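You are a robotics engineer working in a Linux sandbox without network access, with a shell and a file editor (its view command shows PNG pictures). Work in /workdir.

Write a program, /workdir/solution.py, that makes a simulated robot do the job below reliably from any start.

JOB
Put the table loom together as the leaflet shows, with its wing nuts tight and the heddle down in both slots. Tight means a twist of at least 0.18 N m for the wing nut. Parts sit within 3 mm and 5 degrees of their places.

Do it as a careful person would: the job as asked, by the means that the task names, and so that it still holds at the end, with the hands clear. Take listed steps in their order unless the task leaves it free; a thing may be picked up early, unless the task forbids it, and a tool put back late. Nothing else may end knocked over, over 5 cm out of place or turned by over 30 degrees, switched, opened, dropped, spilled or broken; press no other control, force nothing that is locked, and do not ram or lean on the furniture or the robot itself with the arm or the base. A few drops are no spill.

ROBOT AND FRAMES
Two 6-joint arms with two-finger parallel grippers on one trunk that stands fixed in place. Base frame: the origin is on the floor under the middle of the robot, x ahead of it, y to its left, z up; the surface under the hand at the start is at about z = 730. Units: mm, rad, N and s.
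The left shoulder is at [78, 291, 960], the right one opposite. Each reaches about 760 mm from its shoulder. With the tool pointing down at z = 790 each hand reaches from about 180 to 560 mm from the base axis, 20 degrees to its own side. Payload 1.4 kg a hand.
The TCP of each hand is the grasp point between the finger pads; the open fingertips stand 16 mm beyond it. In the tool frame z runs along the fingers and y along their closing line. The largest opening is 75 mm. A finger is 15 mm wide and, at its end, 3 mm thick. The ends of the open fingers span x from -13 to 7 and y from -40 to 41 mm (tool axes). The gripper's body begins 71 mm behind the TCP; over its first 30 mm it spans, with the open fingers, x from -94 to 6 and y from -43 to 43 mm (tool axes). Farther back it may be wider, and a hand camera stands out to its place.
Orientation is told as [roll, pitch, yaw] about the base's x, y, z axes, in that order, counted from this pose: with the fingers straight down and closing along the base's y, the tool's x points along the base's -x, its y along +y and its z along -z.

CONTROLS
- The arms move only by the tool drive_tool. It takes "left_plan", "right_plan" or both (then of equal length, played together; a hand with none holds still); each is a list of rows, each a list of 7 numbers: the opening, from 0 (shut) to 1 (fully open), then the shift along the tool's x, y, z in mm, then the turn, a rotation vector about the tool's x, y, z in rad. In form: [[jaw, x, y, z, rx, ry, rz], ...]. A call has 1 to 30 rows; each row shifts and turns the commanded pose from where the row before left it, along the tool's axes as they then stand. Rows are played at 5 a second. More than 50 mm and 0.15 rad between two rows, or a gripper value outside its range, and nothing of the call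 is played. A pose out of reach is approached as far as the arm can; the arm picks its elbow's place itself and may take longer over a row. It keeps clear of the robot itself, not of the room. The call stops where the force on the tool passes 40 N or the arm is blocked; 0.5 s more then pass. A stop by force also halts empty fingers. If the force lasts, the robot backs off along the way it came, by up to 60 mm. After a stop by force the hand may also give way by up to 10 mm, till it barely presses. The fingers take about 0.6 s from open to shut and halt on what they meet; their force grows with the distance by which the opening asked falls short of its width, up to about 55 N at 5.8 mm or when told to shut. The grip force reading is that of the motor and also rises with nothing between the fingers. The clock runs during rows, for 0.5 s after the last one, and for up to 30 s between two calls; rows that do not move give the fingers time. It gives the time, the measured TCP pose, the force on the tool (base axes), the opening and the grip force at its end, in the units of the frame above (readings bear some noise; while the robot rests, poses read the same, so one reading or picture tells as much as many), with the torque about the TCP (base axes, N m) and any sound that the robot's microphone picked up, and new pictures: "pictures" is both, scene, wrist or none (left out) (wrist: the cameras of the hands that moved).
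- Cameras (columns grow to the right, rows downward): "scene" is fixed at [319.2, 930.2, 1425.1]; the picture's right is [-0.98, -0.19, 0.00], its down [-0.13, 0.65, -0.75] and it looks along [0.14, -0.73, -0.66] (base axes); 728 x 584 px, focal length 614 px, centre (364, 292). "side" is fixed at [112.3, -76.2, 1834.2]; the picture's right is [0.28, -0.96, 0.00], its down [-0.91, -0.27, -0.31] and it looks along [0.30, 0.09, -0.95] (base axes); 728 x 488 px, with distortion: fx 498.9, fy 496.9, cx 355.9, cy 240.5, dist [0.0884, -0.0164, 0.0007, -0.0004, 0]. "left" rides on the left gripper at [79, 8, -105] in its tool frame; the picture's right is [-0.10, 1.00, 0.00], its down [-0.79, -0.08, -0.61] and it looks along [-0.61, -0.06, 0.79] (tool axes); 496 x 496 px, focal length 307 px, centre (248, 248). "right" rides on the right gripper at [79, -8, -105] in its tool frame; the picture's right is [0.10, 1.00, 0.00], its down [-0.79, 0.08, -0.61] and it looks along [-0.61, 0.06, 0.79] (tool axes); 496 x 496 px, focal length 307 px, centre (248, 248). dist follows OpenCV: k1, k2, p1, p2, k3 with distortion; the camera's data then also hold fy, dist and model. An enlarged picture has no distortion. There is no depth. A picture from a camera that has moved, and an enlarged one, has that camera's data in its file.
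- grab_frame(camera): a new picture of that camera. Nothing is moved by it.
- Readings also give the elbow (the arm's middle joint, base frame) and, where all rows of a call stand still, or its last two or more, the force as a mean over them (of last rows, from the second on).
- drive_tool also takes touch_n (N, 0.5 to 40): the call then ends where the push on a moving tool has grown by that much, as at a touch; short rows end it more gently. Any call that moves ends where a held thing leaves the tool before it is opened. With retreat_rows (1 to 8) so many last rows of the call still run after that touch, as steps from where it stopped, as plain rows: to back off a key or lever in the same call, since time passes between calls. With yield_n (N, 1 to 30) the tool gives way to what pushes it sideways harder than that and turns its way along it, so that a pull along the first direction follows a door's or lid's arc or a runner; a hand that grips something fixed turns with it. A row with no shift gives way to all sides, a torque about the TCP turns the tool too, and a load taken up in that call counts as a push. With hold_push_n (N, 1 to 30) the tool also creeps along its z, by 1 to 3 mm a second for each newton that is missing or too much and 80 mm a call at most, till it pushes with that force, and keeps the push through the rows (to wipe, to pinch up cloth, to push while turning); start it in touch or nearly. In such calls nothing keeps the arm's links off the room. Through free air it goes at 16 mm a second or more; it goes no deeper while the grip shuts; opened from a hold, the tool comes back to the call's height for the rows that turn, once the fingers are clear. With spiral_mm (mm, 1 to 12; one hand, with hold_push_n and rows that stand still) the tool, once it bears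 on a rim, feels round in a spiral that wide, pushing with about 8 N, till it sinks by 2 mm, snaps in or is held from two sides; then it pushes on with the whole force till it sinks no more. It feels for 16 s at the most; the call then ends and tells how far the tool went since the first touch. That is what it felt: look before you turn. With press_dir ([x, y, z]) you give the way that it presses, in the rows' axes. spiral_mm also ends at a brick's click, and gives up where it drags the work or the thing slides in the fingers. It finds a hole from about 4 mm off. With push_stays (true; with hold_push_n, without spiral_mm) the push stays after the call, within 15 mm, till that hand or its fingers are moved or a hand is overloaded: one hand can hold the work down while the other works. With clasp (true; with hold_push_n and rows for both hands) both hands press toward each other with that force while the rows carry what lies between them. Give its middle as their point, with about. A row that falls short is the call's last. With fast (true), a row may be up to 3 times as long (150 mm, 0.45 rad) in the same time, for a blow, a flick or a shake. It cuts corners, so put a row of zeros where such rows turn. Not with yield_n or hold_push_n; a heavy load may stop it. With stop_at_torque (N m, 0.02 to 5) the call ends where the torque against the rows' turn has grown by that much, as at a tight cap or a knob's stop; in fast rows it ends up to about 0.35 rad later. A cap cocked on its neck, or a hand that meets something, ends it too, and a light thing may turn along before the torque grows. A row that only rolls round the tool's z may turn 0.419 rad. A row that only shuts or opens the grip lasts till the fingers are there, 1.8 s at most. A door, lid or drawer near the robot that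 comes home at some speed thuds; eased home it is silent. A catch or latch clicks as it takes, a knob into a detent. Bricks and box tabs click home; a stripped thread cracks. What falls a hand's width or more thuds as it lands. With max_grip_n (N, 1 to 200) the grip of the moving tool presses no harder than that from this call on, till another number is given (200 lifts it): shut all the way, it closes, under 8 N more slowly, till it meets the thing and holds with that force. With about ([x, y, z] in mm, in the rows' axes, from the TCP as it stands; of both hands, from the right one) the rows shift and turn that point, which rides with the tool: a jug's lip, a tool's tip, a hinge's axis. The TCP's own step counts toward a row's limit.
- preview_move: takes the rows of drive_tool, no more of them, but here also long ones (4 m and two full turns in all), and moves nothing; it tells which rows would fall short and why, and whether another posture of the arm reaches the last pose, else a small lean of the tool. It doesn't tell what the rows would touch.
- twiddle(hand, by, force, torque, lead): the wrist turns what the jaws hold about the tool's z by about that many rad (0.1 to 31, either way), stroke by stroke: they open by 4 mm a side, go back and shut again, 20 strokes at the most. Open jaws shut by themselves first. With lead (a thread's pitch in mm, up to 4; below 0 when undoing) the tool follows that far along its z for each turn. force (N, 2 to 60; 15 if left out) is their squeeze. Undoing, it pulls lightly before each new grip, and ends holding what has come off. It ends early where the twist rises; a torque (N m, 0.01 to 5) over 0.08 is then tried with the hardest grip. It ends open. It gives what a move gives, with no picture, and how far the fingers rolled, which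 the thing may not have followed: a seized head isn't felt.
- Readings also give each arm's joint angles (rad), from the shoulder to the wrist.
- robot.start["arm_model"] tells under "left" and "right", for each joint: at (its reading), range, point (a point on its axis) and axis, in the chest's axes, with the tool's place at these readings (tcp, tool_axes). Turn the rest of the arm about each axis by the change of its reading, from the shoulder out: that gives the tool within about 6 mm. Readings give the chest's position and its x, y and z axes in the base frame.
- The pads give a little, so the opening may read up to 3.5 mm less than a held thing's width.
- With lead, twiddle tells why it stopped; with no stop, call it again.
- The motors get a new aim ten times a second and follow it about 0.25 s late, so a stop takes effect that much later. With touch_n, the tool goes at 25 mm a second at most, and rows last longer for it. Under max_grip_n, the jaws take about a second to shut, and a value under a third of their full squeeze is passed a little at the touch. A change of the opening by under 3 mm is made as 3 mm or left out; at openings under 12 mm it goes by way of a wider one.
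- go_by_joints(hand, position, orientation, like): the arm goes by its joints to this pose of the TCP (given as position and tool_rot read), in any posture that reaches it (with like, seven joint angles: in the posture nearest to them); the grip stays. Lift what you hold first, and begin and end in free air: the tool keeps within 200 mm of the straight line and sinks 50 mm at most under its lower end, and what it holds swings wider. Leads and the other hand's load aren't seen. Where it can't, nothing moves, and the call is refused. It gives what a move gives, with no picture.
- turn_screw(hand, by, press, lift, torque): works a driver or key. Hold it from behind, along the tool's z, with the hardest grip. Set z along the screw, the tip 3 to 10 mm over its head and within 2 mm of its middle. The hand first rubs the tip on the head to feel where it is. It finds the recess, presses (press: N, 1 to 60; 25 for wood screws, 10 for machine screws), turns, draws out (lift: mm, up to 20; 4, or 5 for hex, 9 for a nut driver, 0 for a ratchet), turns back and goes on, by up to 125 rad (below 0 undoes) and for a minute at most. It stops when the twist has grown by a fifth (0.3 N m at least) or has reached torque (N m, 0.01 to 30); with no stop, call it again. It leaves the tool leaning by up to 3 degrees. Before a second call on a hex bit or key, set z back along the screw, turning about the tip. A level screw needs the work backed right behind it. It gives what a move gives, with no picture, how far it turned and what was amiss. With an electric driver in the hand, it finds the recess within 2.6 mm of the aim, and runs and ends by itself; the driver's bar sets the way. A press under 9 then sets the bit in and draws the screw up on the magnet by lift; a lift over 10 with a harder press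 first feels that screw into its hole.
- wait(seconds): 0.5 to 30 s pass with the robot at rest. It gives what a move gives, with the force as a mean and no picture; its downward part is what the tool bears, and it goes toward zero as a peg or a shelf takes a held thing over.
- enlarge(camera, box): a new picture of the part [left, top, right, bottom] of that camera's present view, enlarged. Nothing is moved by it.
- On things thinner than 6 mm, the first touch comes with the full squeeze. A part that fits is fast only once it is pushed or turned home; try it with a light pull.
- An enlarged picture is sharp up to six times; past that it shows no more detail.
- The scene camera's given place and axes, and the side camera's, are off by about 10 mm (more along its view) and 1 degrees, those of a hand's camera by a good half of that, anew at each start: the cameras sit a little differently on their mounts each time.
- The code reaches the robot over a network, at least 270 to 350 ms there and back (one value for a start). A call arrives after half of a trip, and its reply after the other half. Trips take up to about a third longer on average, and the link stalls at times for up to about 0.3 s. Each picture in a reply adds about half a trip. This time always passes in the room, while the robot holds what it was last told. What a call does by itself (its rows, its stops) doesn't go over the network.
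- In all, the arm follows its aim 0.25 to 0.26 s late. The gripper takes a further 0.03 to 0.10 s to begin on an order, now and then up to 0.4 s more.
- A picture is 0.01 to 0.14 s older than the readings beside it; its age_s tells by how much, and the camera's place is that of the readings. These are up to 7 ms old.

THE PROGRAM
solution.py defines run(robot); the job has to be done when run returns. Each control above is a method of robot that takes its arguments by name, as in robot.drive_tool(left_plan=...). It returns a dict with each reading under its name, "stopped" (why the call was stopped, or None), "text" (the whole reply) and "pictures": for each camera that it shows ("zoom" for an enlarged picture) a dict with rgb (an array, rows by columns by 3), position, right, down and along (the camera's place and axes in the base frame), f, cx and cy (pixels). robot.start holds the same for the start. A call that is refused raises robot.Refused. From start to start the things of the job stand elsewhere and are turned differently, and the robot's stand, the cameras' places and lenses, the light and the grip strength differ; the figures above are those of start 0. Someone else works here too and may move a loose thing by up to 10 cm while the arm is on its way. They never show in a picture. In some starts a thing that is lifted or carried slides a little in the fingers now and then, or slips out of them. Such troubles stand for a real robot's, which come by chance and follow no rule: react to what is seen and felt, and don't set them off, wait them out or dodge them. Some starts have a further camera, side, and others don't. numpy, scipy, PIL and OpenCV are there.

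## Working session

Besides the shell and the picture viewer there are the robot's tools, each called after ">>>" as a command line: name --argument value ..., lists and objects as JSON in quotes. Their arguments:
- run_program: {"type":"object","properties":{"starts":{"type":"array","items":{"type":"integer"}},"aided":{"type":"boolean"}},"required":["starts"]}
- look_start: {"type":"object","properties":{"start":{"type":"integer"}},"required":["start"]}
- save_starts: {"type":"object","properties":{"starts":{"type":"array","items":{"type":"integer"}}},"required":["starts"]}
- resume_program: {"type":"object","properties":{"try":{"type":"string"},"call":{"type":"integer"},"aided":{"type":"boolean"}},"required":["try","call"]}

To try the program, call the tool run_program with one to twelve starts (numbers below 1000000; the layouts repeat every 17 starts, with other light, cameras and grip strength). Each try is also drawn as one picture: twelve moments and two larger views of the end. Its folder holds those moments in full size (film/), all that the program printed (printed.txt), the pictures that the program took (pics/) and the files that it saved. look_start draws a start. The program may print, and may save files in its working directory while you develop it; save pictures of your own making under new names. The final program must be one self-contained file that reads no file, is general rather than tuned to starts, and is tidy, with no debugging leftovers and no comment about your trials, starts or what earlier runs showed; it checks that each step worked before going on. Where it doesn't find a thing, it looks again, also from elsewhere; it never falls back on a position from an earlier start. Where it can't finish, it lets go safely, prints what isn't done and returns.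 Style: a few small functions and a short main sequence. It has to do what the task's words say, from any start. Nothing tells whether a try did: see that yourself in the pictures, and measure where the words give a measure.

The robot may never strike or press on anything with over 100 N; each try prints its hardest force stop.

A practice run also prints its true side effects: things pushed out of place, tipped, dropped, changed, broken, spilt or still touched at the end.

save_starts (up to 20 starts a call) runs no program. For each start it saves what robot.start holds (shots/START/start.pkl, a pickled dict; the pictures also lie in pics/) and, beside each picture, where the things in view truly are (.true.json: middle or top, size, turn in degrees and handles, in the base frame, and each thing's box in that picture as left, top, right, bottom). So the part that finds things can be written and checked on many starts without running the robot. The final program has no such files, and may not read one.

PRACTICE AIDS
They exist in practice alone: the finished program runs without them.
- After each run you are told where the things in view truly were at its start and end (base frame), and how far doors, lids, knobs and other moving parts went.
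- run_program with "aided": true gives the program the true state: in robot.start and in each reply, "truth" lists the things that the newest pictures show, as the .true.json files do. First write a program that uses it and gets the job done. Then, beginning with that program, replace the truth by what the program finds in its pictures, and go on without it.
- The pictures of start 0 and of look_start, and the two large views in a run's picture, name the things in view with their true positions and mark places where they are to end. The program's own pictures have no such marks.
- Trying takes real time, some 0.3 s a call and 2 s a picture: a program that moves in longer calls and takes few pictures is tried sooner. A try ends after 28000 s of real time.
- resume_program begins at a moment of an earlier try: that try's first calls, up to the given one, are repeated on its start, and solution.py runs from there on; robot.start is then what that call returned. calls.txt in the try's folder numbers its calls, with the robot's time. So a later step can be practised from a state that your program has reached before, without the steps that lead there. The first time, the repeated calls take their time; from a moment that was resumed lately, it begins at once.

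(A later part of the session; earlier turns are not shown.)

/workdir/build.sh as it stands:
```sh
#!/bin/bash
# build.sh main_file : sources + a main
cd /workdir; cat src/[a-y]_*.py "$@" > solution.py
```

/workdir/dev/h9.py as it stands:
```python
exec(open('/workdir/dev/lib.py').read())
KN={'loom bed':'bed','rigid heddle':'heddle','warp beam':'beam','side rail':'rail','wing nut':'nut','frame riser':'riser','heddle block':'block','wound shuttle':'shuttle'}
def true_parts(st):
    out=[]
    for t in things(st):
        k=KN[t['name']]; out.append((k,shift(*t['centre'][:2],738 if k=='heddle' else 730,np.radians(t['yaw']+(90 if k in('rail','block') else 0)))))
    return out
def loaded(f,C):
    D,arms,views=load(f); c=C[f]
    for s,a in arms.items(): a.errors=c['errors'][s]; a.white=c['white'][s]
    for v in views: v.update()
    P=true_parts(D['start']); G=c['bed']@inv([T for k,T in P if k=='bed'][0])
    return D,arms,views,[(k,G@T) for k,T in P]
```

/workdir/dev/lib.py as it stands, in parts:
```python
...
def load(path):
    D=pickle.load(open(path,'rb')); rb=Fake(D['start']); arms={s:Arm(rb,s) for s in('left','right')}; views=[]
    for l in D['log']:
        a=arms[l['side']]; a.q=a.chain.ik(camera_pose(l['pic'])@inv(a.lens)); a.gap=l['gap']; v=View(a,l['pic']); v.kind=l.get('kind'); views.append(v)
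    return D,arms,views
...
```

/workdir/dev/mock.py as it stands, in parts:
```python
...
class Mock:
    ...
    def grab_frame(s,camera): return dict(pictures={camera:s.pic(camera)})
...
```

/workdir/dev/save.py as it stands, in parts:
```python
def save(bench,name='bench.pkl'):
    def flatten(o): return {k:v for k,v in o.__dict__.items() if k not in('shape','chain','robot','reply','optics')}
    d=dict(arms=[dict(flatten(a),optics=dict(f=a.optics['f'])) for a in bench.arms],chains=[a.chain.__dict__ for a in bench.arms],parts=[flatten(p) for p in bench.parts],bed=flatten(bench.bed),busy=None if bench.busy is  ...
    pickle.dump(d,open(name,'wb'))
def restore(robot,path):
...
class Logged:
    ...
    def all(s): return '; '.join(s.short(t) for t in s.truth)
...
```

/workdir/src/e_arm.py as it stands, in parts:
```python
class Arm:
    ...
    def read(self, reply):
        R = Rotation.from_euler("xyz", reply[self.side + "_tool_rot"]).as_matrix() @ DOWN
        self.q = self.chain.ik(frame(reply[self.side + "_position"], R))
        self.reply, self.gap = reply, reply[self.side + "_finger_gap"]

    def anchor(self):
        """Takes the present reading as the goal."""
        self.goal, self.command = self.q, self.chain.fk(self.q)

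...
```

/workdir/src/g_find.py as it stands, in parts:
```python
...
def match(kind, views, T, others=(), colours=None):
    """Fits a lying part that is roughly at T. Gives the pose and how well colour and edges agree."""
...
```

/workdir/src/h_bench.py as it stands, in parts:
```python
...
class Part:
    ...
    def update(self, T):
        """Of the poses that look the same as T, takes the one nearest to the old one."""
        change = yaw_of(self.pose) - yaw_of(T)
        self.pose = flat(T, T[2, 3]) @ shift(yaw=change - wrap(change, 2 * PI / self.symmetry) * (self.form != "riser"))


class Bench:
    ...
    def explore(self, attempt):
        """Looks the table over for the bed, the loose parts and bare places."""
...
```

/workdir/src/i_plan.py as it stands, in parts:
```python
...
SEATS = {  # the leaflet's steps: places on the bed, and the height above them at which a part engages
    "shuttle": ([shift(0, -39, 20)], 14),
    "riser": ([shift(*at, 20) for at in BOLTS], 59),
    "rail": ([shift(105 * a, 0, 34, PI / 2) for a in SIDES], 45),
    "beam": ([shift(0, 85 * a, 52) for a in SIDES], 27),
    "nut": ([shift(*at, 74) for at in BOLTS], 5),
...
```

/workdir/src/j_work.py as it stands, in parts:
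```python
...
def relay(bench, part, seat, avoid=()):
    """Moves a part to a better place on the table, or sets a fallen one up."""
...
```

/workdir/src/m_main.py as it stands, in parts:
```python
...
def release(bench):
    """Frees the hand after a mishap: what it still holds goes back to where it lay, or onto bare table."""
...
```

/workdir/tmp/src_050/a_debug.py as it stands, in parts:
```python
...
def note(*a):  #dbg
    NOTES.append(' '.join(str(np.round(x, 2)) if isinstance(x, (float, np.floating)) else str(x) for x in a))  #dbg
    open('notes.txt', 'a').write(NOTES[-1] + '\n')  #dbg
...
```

```bash
cd /workdir; cat > tmp/resume_main.py <<'EOF'
def run(robot):
    robot = Logged(robot, 324)
    bench = restore(robot, '/workdir/runs/050_start1829/bench311.pkl')
    for arm in bench.arms: arm.read(robot.start); arm.anchor()
    bench.busy = bench.arms[0]
    for attempt in range(1, 6):
        try:
            bench.explore(attempt)
            save(bench, f"bench{robot.n}.pkl")
            while any(p.fallen for p in bench.parts):
                part = next(p for p in bench.parts if p.fallen)
                with suppress(Misplan):
                    relay(bench, part, SEATS["nut"][0][0])
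            break
        except Trouble as trouble:
            note("TROUBLE", trouble, "call", robot.n, robot.all())
            release(bench)
    robot.grab_frame(camera="scene"); note("END", robot.all())
EOF
./build.sh dev/save.py tmp/resume_main.py
```

```text
(no output)
```

>>> resume_program --try "050_start1829" --call 324 --aided true

```text
start 1829: the program ran to its end; ended at 1488 s after 219 calls; force stops 0; side effects: none; picture: runs/051_start1829/film.png
truly, at the start (base frame, mm): loom bed middle [420.0, 125.0, 770.0], turned -90.0 degrees; frame riser middle [509.0, -255.0, 737.0], turned 110.0 degrees; frame riser middle [313.0, -268.0, 737.0], turned 156.0 degrees; frame riser middle [266.0, 68.0, 737.0], turned -72.0 degrees; frame riser middle [454.0, -280.0, 737.0], turned -87.0 degrees; side rail middle [405.0, 431.0, 746.0], turned -89.0 degrees; side rail middle [378.0, 486.0, 746.0], turned -92.0 degrees; warp beam middle [409.0, 310.0, 741.0], turned -169.0 degrees; warp beam middle [384.0, 382.0, 741.0], turned 3.0 degrees; heddle block middle [662.0, -15.0, 751.0], turned 159.0 degrees; heddle block middle [306.0, -105.0, 751.0], turned -9.0 degrees; rigid heddle middle [583.0, 121.0, 772.0], turned -91.0 degrees; wound shuttle middle [577.0, -149.0, 739.0], turned -76.0 degrees; wing nut middle [258.0, 163.0, 739.0], turned -18.0 degrees; wing nut middle [669.0, 208.0, 739.0], turned -92.0 degrees; wing nut middle [385.0, -190.0, 739.0], turned 109.0 degrees
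truly, at the end (base frame, mm): loom bed middle [420.0, 125.0, 770.0], turned -90.0 degrees; frame riser middle [335.0, 20.0, 757.0], turned 133.0 degrees; frame riser middle [505.0, 20.0, 757.0], turned 131.0 degrees; frame riser middle [505.0, 230.0, 757.0], turned 83.0 degrees; frame riser middle [335.0, 230.0, 757.0], turned -11.0 degrees; side rail middle [420.0, 20.0, 780.0], turned -90.0 degrees; side rail middle [420.0, 230.0, 780.0], turned -90.0 degrees; warp beam middle [335.0, 124.0, 793.0], turned 90.0 degrees; warp beam middle [505.0, 125.0, 793.0], turned -90.0 degrees; heddle block middle [662.0, -15.0, 751.0], turned 159.0 degrees; heddle block middle [306.0, -105.0, 751.0], turned -9.0 degrees; rigid heddle middle [583.0, 121.0, 772.0], turned -91.0 degrees; wound shuttle middle [381.0, 126.0, 759.0], turned 90.0 degrees; wing nut middle [258.0, 163.0, 739.0], turned -18.0 degrees; wing nut middle [665.0, 208.0, 736.0], turned 72.0 degrees; wing nut middle [385.0, -190.0, 739.0], turned 109.0 degrees
```

```bash
cd /workdir; grep -v -E "^  show|^   bed|found (heddle|block)" runs/051_start1829/notes.txt | sed -E 's/^((TROUBLE|END).{0,50}).*(nut\[[^;]*; nut\[[^;]*; nut\[[^;]*).*/\1 \3/' | cut -c1-150 | grep -v -E "found nut \[ ?(266|26[0-9]|39[0-9]|43[0-9])" | head -70
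```

```text
inspect nut [-0.29 -1.37 -6.73] [-0.98 -1.67 -5.51] -0.72 0.58 0.64
inspect nut [ 2.68  2.27 -6.24] [ 1.89  1.97 -4.91] -9.18 0.55 0.65
found nut [672. 208. 730.] 0.33 0.2
inspect nut [ 4.2  -1.44 -8.97] [ 2.61 -1.43 -7.69] 3.81 0.33 0.17
rival upset nut [ 5.58 -2.17 -1.23] -18.41 0.62
TROUBLE the nut is out of reach call 368 bed[420, 125, 77 nut[258, 163, 739] -18/0; nut[665, 208, 736] 72/120; nut[385, -190, 739] 109/0
inspect nut [ 2.51  2.27 -6.45] [ 1.69  1.92 -4.84] -12.4 0.57 0.65
found nut [747.  54. 730.] 0.29 0.2
inspect nut [15.1  -4.59  0.81] [15.71 -4.65  0.2 ] 6.24 0.36 0.18
rival fallen nut [ 3.99 -2.5  -0.56] 82.3 0.21
found nut [672. 208. 730.] 0.28 0.2
inspect nut [-0.84  1.78 -4.19] [ 0.59  1.66 -5.3 ] 9.29 0.3 0.16
rival upset nut [ 5.91  0.49 -0.91] -18.1 0.62
TROUBLE the nut is out of reach call 412 bed[420, 125, 77 nut[258, 163, 739] -18/0; nut[665, 208, 736] 72/120; nut[385, -190, 739] 109/0
inspect nut [-0.27 -1.05 -6.8 ] [-0.87 -1.37 -5.47] -0.15 0.59 0.65
found nut [ 228. -529.  730.] 0.25 0.2
inspect nut [ -0.22  -1.98 -10.94] [ -0.05  -3.03 -11.92] 0.04 0.28 0.09
rival fallen nut [ 2.61  0.52 -0.05] 180.0 0.09
found nut [672. 208. 730.] 0.22 0.2
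inspect nut [ 3.15 -0.98 -9.08] [ 0.69 -0.6  -6.65] 8.09 0.36 0.16
rival upset nut [ 5.64 -1.76 -1.41] -18.39 0.61
TROUBLE the nut is out of reach call 457 bed[420, 125, 77 nut[258, 163, 739] -18/0; nut[665, 208, 736] 72/120; nut[385, -190, 739] 109/0
found nut [746.  -3. 730.] 0.24 0.2
inspect nut [-0.67  1.08 13.32] [-3.27 -0.83 14.65] 0.56 0.28 0.17
rival fallen nut [-8.13  9.21 -0.43] 75.2 0.21
found nut [748.  54. 730.] 0.22 0.2
inspect nut [ 7.38 -5.6  -1.25] [ 8.62 -5.92 -1.82] -15.72 0.36 0.16
rival upset nut [ -7.67 -10.37  -2.12] -0.81 0.41
found nut [673. 209. 730.] 0.2 0.2
inspect nut [ 3.44  1.14 -8.69] [ 2.22  1.28 -7.04] 11.06 0.36 0.16
rival upset nut [ 5.81  0.4  -0.85] -18.08 0.62
TROUBLE the nut is out of reach call 503 bed[420, 125, 77 nut[258, 163, 739] -18/0; nut[665, 208, 736] 72/120; nut[385, -190, 739] 109/0
found nut [640. 197. 730.] 0.21 0.2
hidden nut
END bed[420, 125, 770] -90/0; riser[335, 20, 757] 133 nut[258, 163, 739] -18/0; nut[665, 208, 736] 72/120; nut[385, -190, 739] 109/0
```

```bash
cd /workdir; ./build.sh dev/save.py; python - <<'EOF'
import pickle,numpy as np
d=pickle.load(open('runs/050_start1829/bench311.pkl','rb'))
n=[p for p in d['parts'] if p['kind']=='nut']
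for p,f in zip(n[2:],('upset nut','fallen nut')): p.update(form=f,fallen=True,symmetry=1); print(p['pose'][:2,3])
pickle.dump(d,open('tmp/bup.pkl','wb'))
EOF
V=PLAN,down python dev/mock.py /workdir/tmp/bup.pkl | cut -c1-120; (python dev/mock.py $(head -6 tmp/firsts48.txt) > tmp/mockA.txt 2>&1 &  python dev/mock.py $(tail -6 tmp/firsts48.txt) > tmp/mockB.txt 2>&1; wait); cat tmp/mockA.txt tmp/mockB.txt | cut -c1-100
```

```text
[ 392.90983131 -191.12797817]
[ 434.67168857 -104.06390128]
PLAN nut left [677. 208.] [360. 520. 730.] 4.053715521533526 3.9960153059338275 bend 0.6869198653146918 call 0 t 5705.29
down [ 0.87  0.31 -6.57  0.06 -0.1  -0.03] F [0, 0, 0]
PLAN nut right [ 435. -104.] [ 380. -114.  747.] 0.30000000000000004 0.7225083972382369 bend 1.5442201601870011 call 22 
down [-6.54  0.3  -2.72 -0.01 -0.03 -0.08] F [0, 0, 0]
PLAN nut left [ 393. -191.] [423. 377. 750.] 1.948318530717959 1.9483185307179587 bend 1.250935440348646 call 47 t 5707.
down [-6.8   0.68  0.3   0.09 -0.05 -0.03] F [0, 0, 0]
PLAN nut left [416. 385.] [515. 229. 804.] 0.0 0.06031058702124013 bend 1.437562697191219 call 72 t 5708.937165021896
PLAN nut right [266. 165.] [280. -40. 730.] 0.675 1.7279394923664864 bend 0.5371817941596891 call 136 t 5723.44369816780
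down [-0.26 -0.05 -7.05  0.01  0.02 -0.04] F [0, 0, 0]
PLAN nut left [280. -40.] [514.  19. 804.] 0.675 0.6807096039327689 bend 1.7451080075159442 call 157 t 5724.114045381546
PLAN nut left [361. 520.] [345. 230. 804.] 0.0 0.008584293019823408 bend 1.4130421162140214 call 226 t 5724.923742055893
PLAN nut right [ 380. -126.] [344.  20. 804.] 0.0 0.0013015448562211408 bend 1.4935649410521983 call 293 t 5725.56592488
PLAN block left [ 313. -104.] [430. 229. 782.] 0.22499999999999998 0.23198835545719482 bend 0.8880527872363579 call 361 
PLAN block right [671. -15.] [300. -60. 730.] 2.105646597526292 2.638821548387148 bend 0.5476437664471974 call 387 t 573
down [ 0.51 -0.52 -6.66 -0.08 -0.05  0.02] F [0, 0, 0]
PLAN block left [301. -59.] [429.  19. 782.] 0.22499999999999998 0.2540315580462943 bend 1.2245865369950626 call 411 t 5
PLAN heddle left [591. 121.] [429. 124. 760.] 0.557142857142857 0.6252252182054941 bend 0.8085453659680015 call 439 t 57
The loom is put together.
/workdir/tmp/bup.pkl calls 467 rows 3919 33 s
The loom is put together.
/workdir/runs/048_start1802/bench50.pkl calls 593 rows 4943 17 s
The loom is put together.
/workdir/runs/048_start1803/bench52.pkl calls 585 rows 4930 24 s
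The loom is put together.
/workdir/runs/048_start1804/bench51.pkl calls 644 rows 5242 29 s
The loom is put together.
/workdir/runs/048_start1808/bench53.pkl calls 621 rows 4889 35 s
The loom is put together.
/workdir/runs/048_start1809/bench52.pkl calls 591 rows 4904 19 s
The loom is put together.
/workdir/runs/048_start1810/bench52.pkl calls 585 rows 4896 18 s
The loom is put together.
/workdir/runs/048_start1811/bench51.pkl calls 620 rows 5173 31 s
The loom is put together.
/workdir/runs/048_start1813/bench52.pkl calls 590 rows 4821 22 s
The loom is put together.
/workdir/runs/048_start1814/bench52.pkl calls 644 rows 5027 34 s
The loom is put together.
/workdir/runs/048_start1815/bench53.pkl calls 739 rows 5722 39 s
The loom is put together.
/workdir/runs/048_start1816/bench51.pkl calls 594 rows 4732 22 s
The loom is put together.
/workdir/runs/048_start1817/bench52.pkl calls 591 rows 4992 17 s
```

```bash
cd /workdir; cat > dev/tight.py <<'EOF'
import re,glob,sys
import numpy as np
for d in sorted(glob.glob(f'runs/{sys.argv[1]}_start*')):
    L=open(d+'/notes.txt').read().split('\n'); out=[]; cur=None
    for l in L:
        if l.startswith('TIGHTEN'): cur=dict(turns=0,steps=[],h=None); out.append(cur)
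        elif l.startswith('PLAN'): cur=None
        elif cur is not None:
            if l.startswith(' turn'): cur['turns']+=1
            if l.startswith('  step'): cur['steps'].append(float(l.split()[2]))
            if l.startswith('nut '): cur['h']=l.split()[2]
    st=[len(list(g)) for g in re.findall(r'(?:x)+','')]
    strokes=[]
    for l in L:
        m=re.match(r'stroke (\w+) (\d+) ',l)
        if m and m[1]!='heddle':
            if m[2]=='0': strokes.append([m[1][:2],1])
            else: strokes[-1][1]=int(m[2])+1
    print(d[-4:],[(c['turns'],len(c['steps']),max(c['steps'],default=None),c['h']) for c in out],' '.join(f'{k}{n}' for k,n in strokes if n>3),'hed',sum(l.startswith('stroke heddle') for l in L))
EOF
python dev/tight.py 050
```

```text
1819 [(15, 2, 0.34, '-0.55'), (15, 1, 0.4, '0.61'), (15, 1, 0.34, '0.96'), (15, 3, 0.39, '-0.17')]  hed 3
1821 [(17, 6, 0.37, '-0.0'), (11, 0, None, '0.04'), (7, 10, 0.34, '-0.99'), (15, 4, 0.42, '-0.35'), (16, 0, None, '1.88'), (9, 2, 0.38, '-0.05')] ri5 nu6 hed 4
1822 [(16, 6, 0.33, '-0.49'), (10, 0, None, '2.46'), (7, 1, 0.38, '-0.24'), (16, 7, 0.39, '-0.79'), (15, 1, 0.37, '-0.86')] nu5 nu6 nu7 hed 4
1823 [(15, 1, 0.37, '-0.55'), (17, 8, 0.38, '-0.43'), (15, 3, 0.41, '-0.46'), (16, 4, 0.39, '-0.46')] ri10 nu6 nu8 hed 5
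1824 [(17, 4, 0.46, '0.09'), (18, 11, 0.35, '-0.13'), (16, 1, 0.47, '-0.6'), (15, 2, 0.38, '-0.48')] ri18 ri4 nu4 hed 5
1825 [(18, 17, 0.47, '0.34'), (21, 18, 0.34, '-0.1'), (17, 11, 0.32, '-0.76'), (16, 1, 0.36, '-0.38')] ri4 be4 nu4 bl5 hed 3
1828 [(17, 11, 0.64, '-0.76'), (15, 1, 0.47, '-0.73'), (15, 1, 0.46, '-0.29'), (15, 2, 0.48, '-0.6')]  hed 4
1829 [(15, 1, 0.35, '-0.7'), (16, 1, 0.42, '0.5')] nu4 hed 0
1830 [(18, 8, 0.36, '-0.64'), (16, 3, 0.38, '-0.0'), (17, 6, 0.48, '-1.36'), (15, 3, 0.49, '-0.46')] be4 hed 5
1832 [(17, 9, 0.45, '-0.42'), (21, 13, 0.86, '0.02'), (2, 0, None, '4.31'), (15, 8, 0.39, '-1.01'), (15, 3, 0.38, '-1.05')] ri6 be4 nu10 hed 4
1833 [(17, 11, 0.34, '-0.36'), (15, 1, 0.46, '-0.67'), (16, 1, 0.41, '0.74'), (16, 1, 0.39, '-0.37')] ri5 hed 4
1835 [(15, 2, 0.45, '-0.26'), (15, 1, 0.36, '0.2'), (15, 4, 0.36, '-0.43'), (16, 1, 0.47, '0.61')]  hed 3
```

```bash
cd /workdir && ls && ls src dev && wc -l src/*.py && cat build.sh && cat dev/save.py && cp -r src tmp/src_051 && grep -n "#dbg" src/*.py | grep -v a_debug
```

```text
build.sh
dev
mont.py
pics
runs
shots
solution.py
src
start0
tmp
dev:
b1.py
b10.py
b11.py
b12.py
b2.py
b3.py
b4.py
b5.py
b6.py
b7.py
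b8.py
b9.py
bm.py
bn.py
c1.py
c2.py
f1.py
f2.py
g1.py
g2.py
g3.py
g4.py
g5.py
g6.py
g7.py
geo.py
h1.py
h10.py
h11.py
h12.py
h2.py
h3.py
h4.py
h5.py
h6.py
h7.py
h8.py
h9.py
hd1.py
hd2.py
hd3.py
hd4.py
hd5.py
hd6.py
hd7.py
hd8.py
hd9.py
hp1.py
hs1.py
k1.py
k2.py
k3.py
k4.py
k5.py
k6.py
k7.py
kin0.py
layouts.py
lib.py
lint.py
m1.py
m10.py
m2.py
m3.py
m4.py
m5.py
m6.py
m7.py
m8.py
m9.py
mk.sh
mock.py
mv1.py
notes.py
nutpicks.py
p1.py
p2.py
picks.py
pics.py
q1.py
r1.py
r2.py
r3.py
r4.py
rec.py
rp.py
s1.py
s2.py
save.py
sh.py
srch.py
sub.py
t1.py
t2.py
t3.py
t4.py
t5.py
tight.py
vis0.py
z1.py
z2.py

src:
a_base.py
a_debug.py
b_shape.py
b_tparts.py
c_vision.py
d_chain.py
e_arm.py
f_calib.py
g_find.py
h_bench.py
i_plan.py
j_work.py
k_nuts.py
l_far.py
m_main.py
    92 src/a_base.py
    13 src/a_debug.py
   100 src/b_shape.py
    69 src/b_tparts.py
   184 src/c_vision.py
    63 src/d_chain.py
   127 src/e_arm.py
    63 src/f_calib.py
   109 src/g_find.py
   314 src/h_bench.py
   173 src/i_plan.py
   387 src/j_work.py
   112 src/k_nuts.py
   110 src/l_far.py
    82 src/m_main.py
  1998 total
#!/bin/bash
# build.sh main_file : sources + a main
cd /workdir; cat src/[a-y]_*.py "$@" > solution.py
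def save(bench,name='bench.pkl'):
    def flatten(o): return {k:v for k,v in o.__dict__.items() if k not in('shape','chain','robot','reply','optics')}
    d=dict(arms=[dict(flatten(a),optics=dict(f=a.optics['f'])) for a in bench.arms],chains=[a.chain.__dict__ for a in bench.arms],parts=[flatten(p) for p in bench.parts],bed=flatten(bench.bed),busy=None if bench.busy is None else bench.arms.index(bench.busy),bare=None if bench.bare is None else np.packbits(bench.bare>0))
    pickle.dump(d,open(name,'wb'))
def restore(robot,path):
    d=pickle.load(open(path,'rb')); b=Bench.__new__(Bench); b.arms=[]
    for fa,fc in zip(d['arms'],d['chains']):
        a=Arm.__new__(Arm); a.__dict__.update(fa); a.chain=Chain.__new__(Chain); a.chain.__dict__.update(fc); a.robot=robot; a.jaw_sent=a.jaw; b.arms.append(a)
    def part(f):
        p=Part(f['kind'],f['pose']); p.__dict__.update(f); p.shape=SHAPES[p.form]; return p
    b.parts=[part(f) for f in d['parts']]; b.bed=part(d['bed']); b.busy=None if d['busy'] is None else b.arms[d['busy']]
    [setattr(p,"on_stand",p.kind=="heddle" and abs(p.pose[2,3]-738)<3) for p in b.parts]; b.loom=b.bed.shape; b.carried=b.watcher=None; b.mishaps=[]; b.phantoms=[]
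    b.bare=np.float32(np.unpackbits(d['bare'])[:GRID[...,0].size].reshape(GRID.shape[:2])) if d.get('bare') is not None else None
    for p in b.seated()[:1]: b.fix(p,p.seat)
    return b
CAP=68*60
class Logged:
    def __init__(s,r,n=0): n or pickle.dump(r.start,open('start.pkl','wb')); s.r=r; s.start=r.start; s.Refused=r.Refused; s.n=n; s.t0=time.time()
    truth=()
    def short(s,t): return f"{t['name'].split()[-1]}{[round(v) for v in t['centre']]} {t['yaw']:.0f}/{t.get('tilt')}"
    def near(s,T,kind=''): return [s.short(t) for t in s.truth if norm(np.array(t['centre'][:2])-T[:2,3])<30 and t['name'].endswith(kind)]
    def all(s): return '; '.join(s.short(t) for t in s.truth)
    def __getattr__(s,name):
        f=getattr(s.r,name)
        def g(**k):
            out=f(**k); s.n+=1
            if time.time()-s.t0>CAP: note('END CAP',s.all()); raise SystemError('dev cap')
            if out.get('truth') and name=='grab_frame': t=out['truth']; s.truth=t['things'] if isinstance(t,dict) else t
            if name not in('grab_frame','enlarge'):
                extra=[l for l in out['text'].split('\n') if not l.startswith(('left_','right_','clock','chest','stopped')) and 'joints allow' not in l and 'out of reach' not in l]
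                extra=[l for l in extra if not l.startswith('stops so far')]
                if extra: note('TEXT',s.n,extra)
                open('replies.txt','a').write(f"#{s.n} {name} {[(a,len(b) if a.endswith('plan') else b) for a,b in k.items()]}\n{out['text']}\n")
            return out
        return g
MID={'bed':39.5,'shuttle':8.5,'riser':7,'rail':16,'beam':11.5,'nut':9,'block':21,'heddle':34}
def true_error(bench,bed):
    """estimate minus truth of the held part's centre, in the true bed's axes; and true tilt"""
    plan=bench.carried; held=plan.held; arm=plan.arm; k=plan.part.kind; T=arm.pose()@held; c=apply(T,(0,0,MID[k]))
    tb=[t for t in arm.robot.truth if t['name']=='loom bed']; tp=[t for t in arm.robot.truth if t['name'].endswith(k) and norm(np.array(t['centre'])-c)<30]
    if not tb or not tp: return None
    B=shift(*tb[0]['centre'][:2],730,yaw_of(bed)+wrap(np.radians(tb[0]['yaw'])-yaw_of(bed),PI))
    return np.r_[apply(inv(bed),c)-apply(inv(B),tp[0]['centre']),tp[0]['tilt']].round(1)
def record(tag,bench,views,**k):
    arm=views[0].arm
    with open('records.pkl','ab') as f:
        pickle.dump(dict(tag=tag,views=[(v.n,v.gap) for v in views],side=arm.side,bed=bench.bed.pose,parts=[(p.kind,p.pose,p.seat) for p in bench.parts],
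            truth=arm.robot.truth,force=arm.reply[arm.side+'_force'],call=arm.robot.n,shown=SHOWN[0],**k),f)
src/c_vision.py:29:        SNAPS[0] += 1; self.n = SNAPS[0]  #dbg
src/e_arm.py:98:            note("HALT", self.reply["stopped"], [l for l in self.reply["text"].split("\n") if "reach" in l])  #dbg
src/f_calib.py:43:        QS.append(quality)  #dbg
src/g_find.py:106:    QUALITY.update({X.tobytes(): q for q, _, X in scored})  #dbg
src/h_bench.py:60:    note("side pose", arm.side, None if best is None else (worth(best), best[:3, 3].round(), cdist(arm.bones(arm.joints(best)), body).min(), (apply(inv(T), (best @ arm.lens)[:3, 3])).round()))  #dbg
src/h_bench.py:232:            note("bed", self.bed.pose[:2, 3], 57.3 * yaw_of(self.bed.pose), len(sights))  #dbg
src/h_bench.py:241:        note("   bed", quality, untwist(inv(self.bed.pose) @ T) * DEG)  #dbg
src/h_bench.py:242:        record("locate", self, views, hiding=[(o[1]) for o in hiding], result=T, quality=quality)  #dbg
src/h_bench.py:243:        if quality < 0.3:  #dbg
src/h_bench.py:244:            show(views[0], [(self.loom, T)])  #dbg
src/h_bench.py:288:                    note("found", kind, T[:3, 3].round(), QUALITY[T.tobytes()], least)  #dbg
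src/h_bench.py:312:        cv2.imwrite(f"bare{attempt}.png", np.uint8(self.bare * 255 - 100 * silhouette(self.things(), GRID, 0)))  #dbg
src/j_work.py:15:        note("hidden", part.kind)  #dbg
src/j_work.py:30:    note("inspect", part.form, (T - part.pose)[:3, 3], (X - part.pose)[:3, 3], 57.3 * wrap(yaw_of(X) - yaw_of(part.pose), PI), quality, sharp)  #dbg
src/j_work.py:31:    show(close, [(shape, X)], others); record("inspect", bench, [view, close], kind=part.kind, form=part.form, pose=part.pose, result=X, quality=quality, sharp=sharp)  #dbg
src/j_work.py:36:        note("rival", form, (Y - part.pose)[:3, 3], 57.3 * yaw_of(Y), rival)  #dbg
src/j_work.py:38:            show(close, [(SHAPES[form], Y)], others)  #dbg
src/j_work.py:66:        note("MISPLAN", (T - plan.source)[:2, 3], plan.bend(plan.source), plan.bend(T))  #dbg
src/j_work.py:82:        note("hover", (part.pose @ grasp.pose - arm.pose())[:3, 3] + (0, 0, grasp.depth + 10), arm.miss(), "F", arm.reply[arm.side + "_force"])  #dbg
src/j_work.py:99:        note("at grasp", miss, arm.miss(), "F", arm.reply[arm.side + "_force"])  #dbg
src/j_work.py:110:    note("PLAN", part.kind, arm.side, part.pose[:2, 3].round(), plan.target[:3, 3].round(), plan.grasp.cost, plan.cost, "bend", plan.bend(plan.source), "call", arm.robot.n, "t", time.time() % 10000)  #dbg
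src/j_work.py:119:    note("gripped", arm.gap, grasp.width)  #dbg
src/j_work.py:126:    note("lifted", arm.gap)  #dbg
src/j_work.py:156:    note("   held", quality, untwist(inv(tool) @ T @ plan.grasp.pose) * DEG, arm.gap)  #dbg
src/j_work.py:171:        note("   side", quality, untwist(inv(tool @ plan.held) @ T) * DEG)  #dbg
src/j_work.py:172:        show(view, [(shape, T), (bench.loom, loom), (hand, tool)], [(shape, T, 0.0), (hand, tool, 0.0)]); record("side", bench, [view], kind=plan.part.kind, held=plan.held, tool=tool, loom=loom, result=T, quality=quality, gap=plan.arm.gap)  #dbg
src/j_work.py:185:    show(views[-1], [(shape, T), (bench.loom, bed)], [(shape, T, 0.0)])  #dbg
src/j_work.py:186:    record("measure", bench, views, kind=plan.part.kind, gripped=plan.gripped, held=plan.held, grasp=plan.grasp.pose, target=plan.target, result=bed)  #dbg
src/j_work.py:208:        note("home", attempt, untwist(inv(place) @ arm.pose() @ held) * DEG, "F", arm.reply[arm.side + "_force"], bool(arm.reply["stopped"]))  #dbg
src/j_work.py:233:    note("lag", arm.miss())  #dbg
src/j_work.py:247:        note("stroke", part.kind, attempt, untwist(here) * DEG, heights(part, here), "F", arm.reply[arm.side + "_force"], "err", true_error(bench, bed))  #dbg
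src/j_work.py:275:        note("stroke heddle", level, untwist(here) * DEG, heights(plan.part, here), "F", arm.reply[arm.side + "_force"], "err", true_error(bench, inv(tool @ inv(arm.pose())) @ inv(raised(gate @ ears, level - depth))))  #dbg
src/j_work.py:319:    note("misfit", part.kind, quality, untwist(inv(place) @ T) * DEG, view.arm.robot.near(place, part.kind))  #dbg
src/j_work.py:320:    show(view, [(part.shape, T)], others); record("misfit", bench, [view], kind=part.kind, seat=part.seat, result=T, quality=quality)  #dbg
src/j_work.py:367:    note("down", untwist(inv(target) @ arm.pose() @ plan.held) * DEG, "F", arm.reply[arm.side + "_force"])  #dbg
src/j_work.py:375:    note("TRUE", arm.robot.near(part.pose, part.kind))  #dbg
src/k_nuts.py:49:            note("  step", turn, self.torque(), arm.gap, arm.miss(), arm.reply[arm.side + "_force"])  #dbg
src/k_nuts.py:75:    show(view, [(nut.shape, T), (bench.loom, bed)], [(nut.shape, T, 0.0)]); record("nut", bench, [view], seat=nut.seat, result=T, quality=quality)  #dbg
src/k_nuts.py:76:    note("nut", quality, (inv(bed) @ T)[2, 3] - 68, 57.3 * yaw_of(T), view.arm.robot.near(T, "nut"))  #dbg
src/k_nuts.py:87:    note("TIGHTEN", arm.side, fork.tilt, np.arccos(fork.lean[2, 2]), fork.slack, "call", arm.robot.n)  #dbg
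src/k_nuts.py:102:        note(" turn", snug, arm.miss(), "T", fork.torque(), arm.gap, "t", time.time() % 10000, "call", arm.robot.n)  #dbg
src/l_far.py:18:    note("RAKE", part.kind, arm.side, distance(arm, part.pose), hold[:3, 2], hold[:3, 3], arm.slack(laid(hold)), worth(hold), "call", arm.robot.n)  #dbg
src/l_far.py:25:    note("lag", arm.miss())  #dbg
src/l_far.py:27:    note("laid", (arm.pose() - laid(hold))[:3, 3], "F", arm.reply[arm.side + "_force"]); show(look(arm), [(part.shape, part.pose)])  #dbg
src/l_far.py:29:    note("drawn", (arm.pose() - laid(hold))[:3, 3], "F", arm.reply[arm.side + "_force"]); show(look(arm), [(part.shape, part.pose)])  #dbg
src/l_far.py:32:    note("TRUE", arm.robot.all())  #dbg
src/l_far.py:54:    note("TOW", at, way, arm.side, how, worth(arm, *how), "call", arm.robot.n)  #dbg
src/l_far.py:63:        note("towed", (goal - arm.pose())[:3, 3], "F", arm.reply[arm.side + "_force"])  #dbg
src/l_far.py:71:    note("bed now", bench.bed.pose[:2, 3], 57.3 * yaw_of(bench.bed.pose)); show(views[0], [(bench.loom, bench.bed.pose)])  #dbg
src/l_far.py:90:    note("bed goal", goal[:2, 3], [p.kind for p in in_way(goal)])  #dbg
src/m_main.py:39:            save(bench, f"bench{bench.arms[0].robot.n}.pkl")  #dbg
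src/m_main.py:64:    robot = Logged(robot)  #dbg
src/m_main.py:70:            save(bench, f"bench{bench.arms[0].robot.n}.pkl")  #dbg
src/m_main.py:74:            note("TROUBLE", trouble, "call", robot.n, robot.all())  #dbg
src/m_main.py:82:    robot.grab_frame(camera="scene"); note("END", robot.all())  #dbg
```

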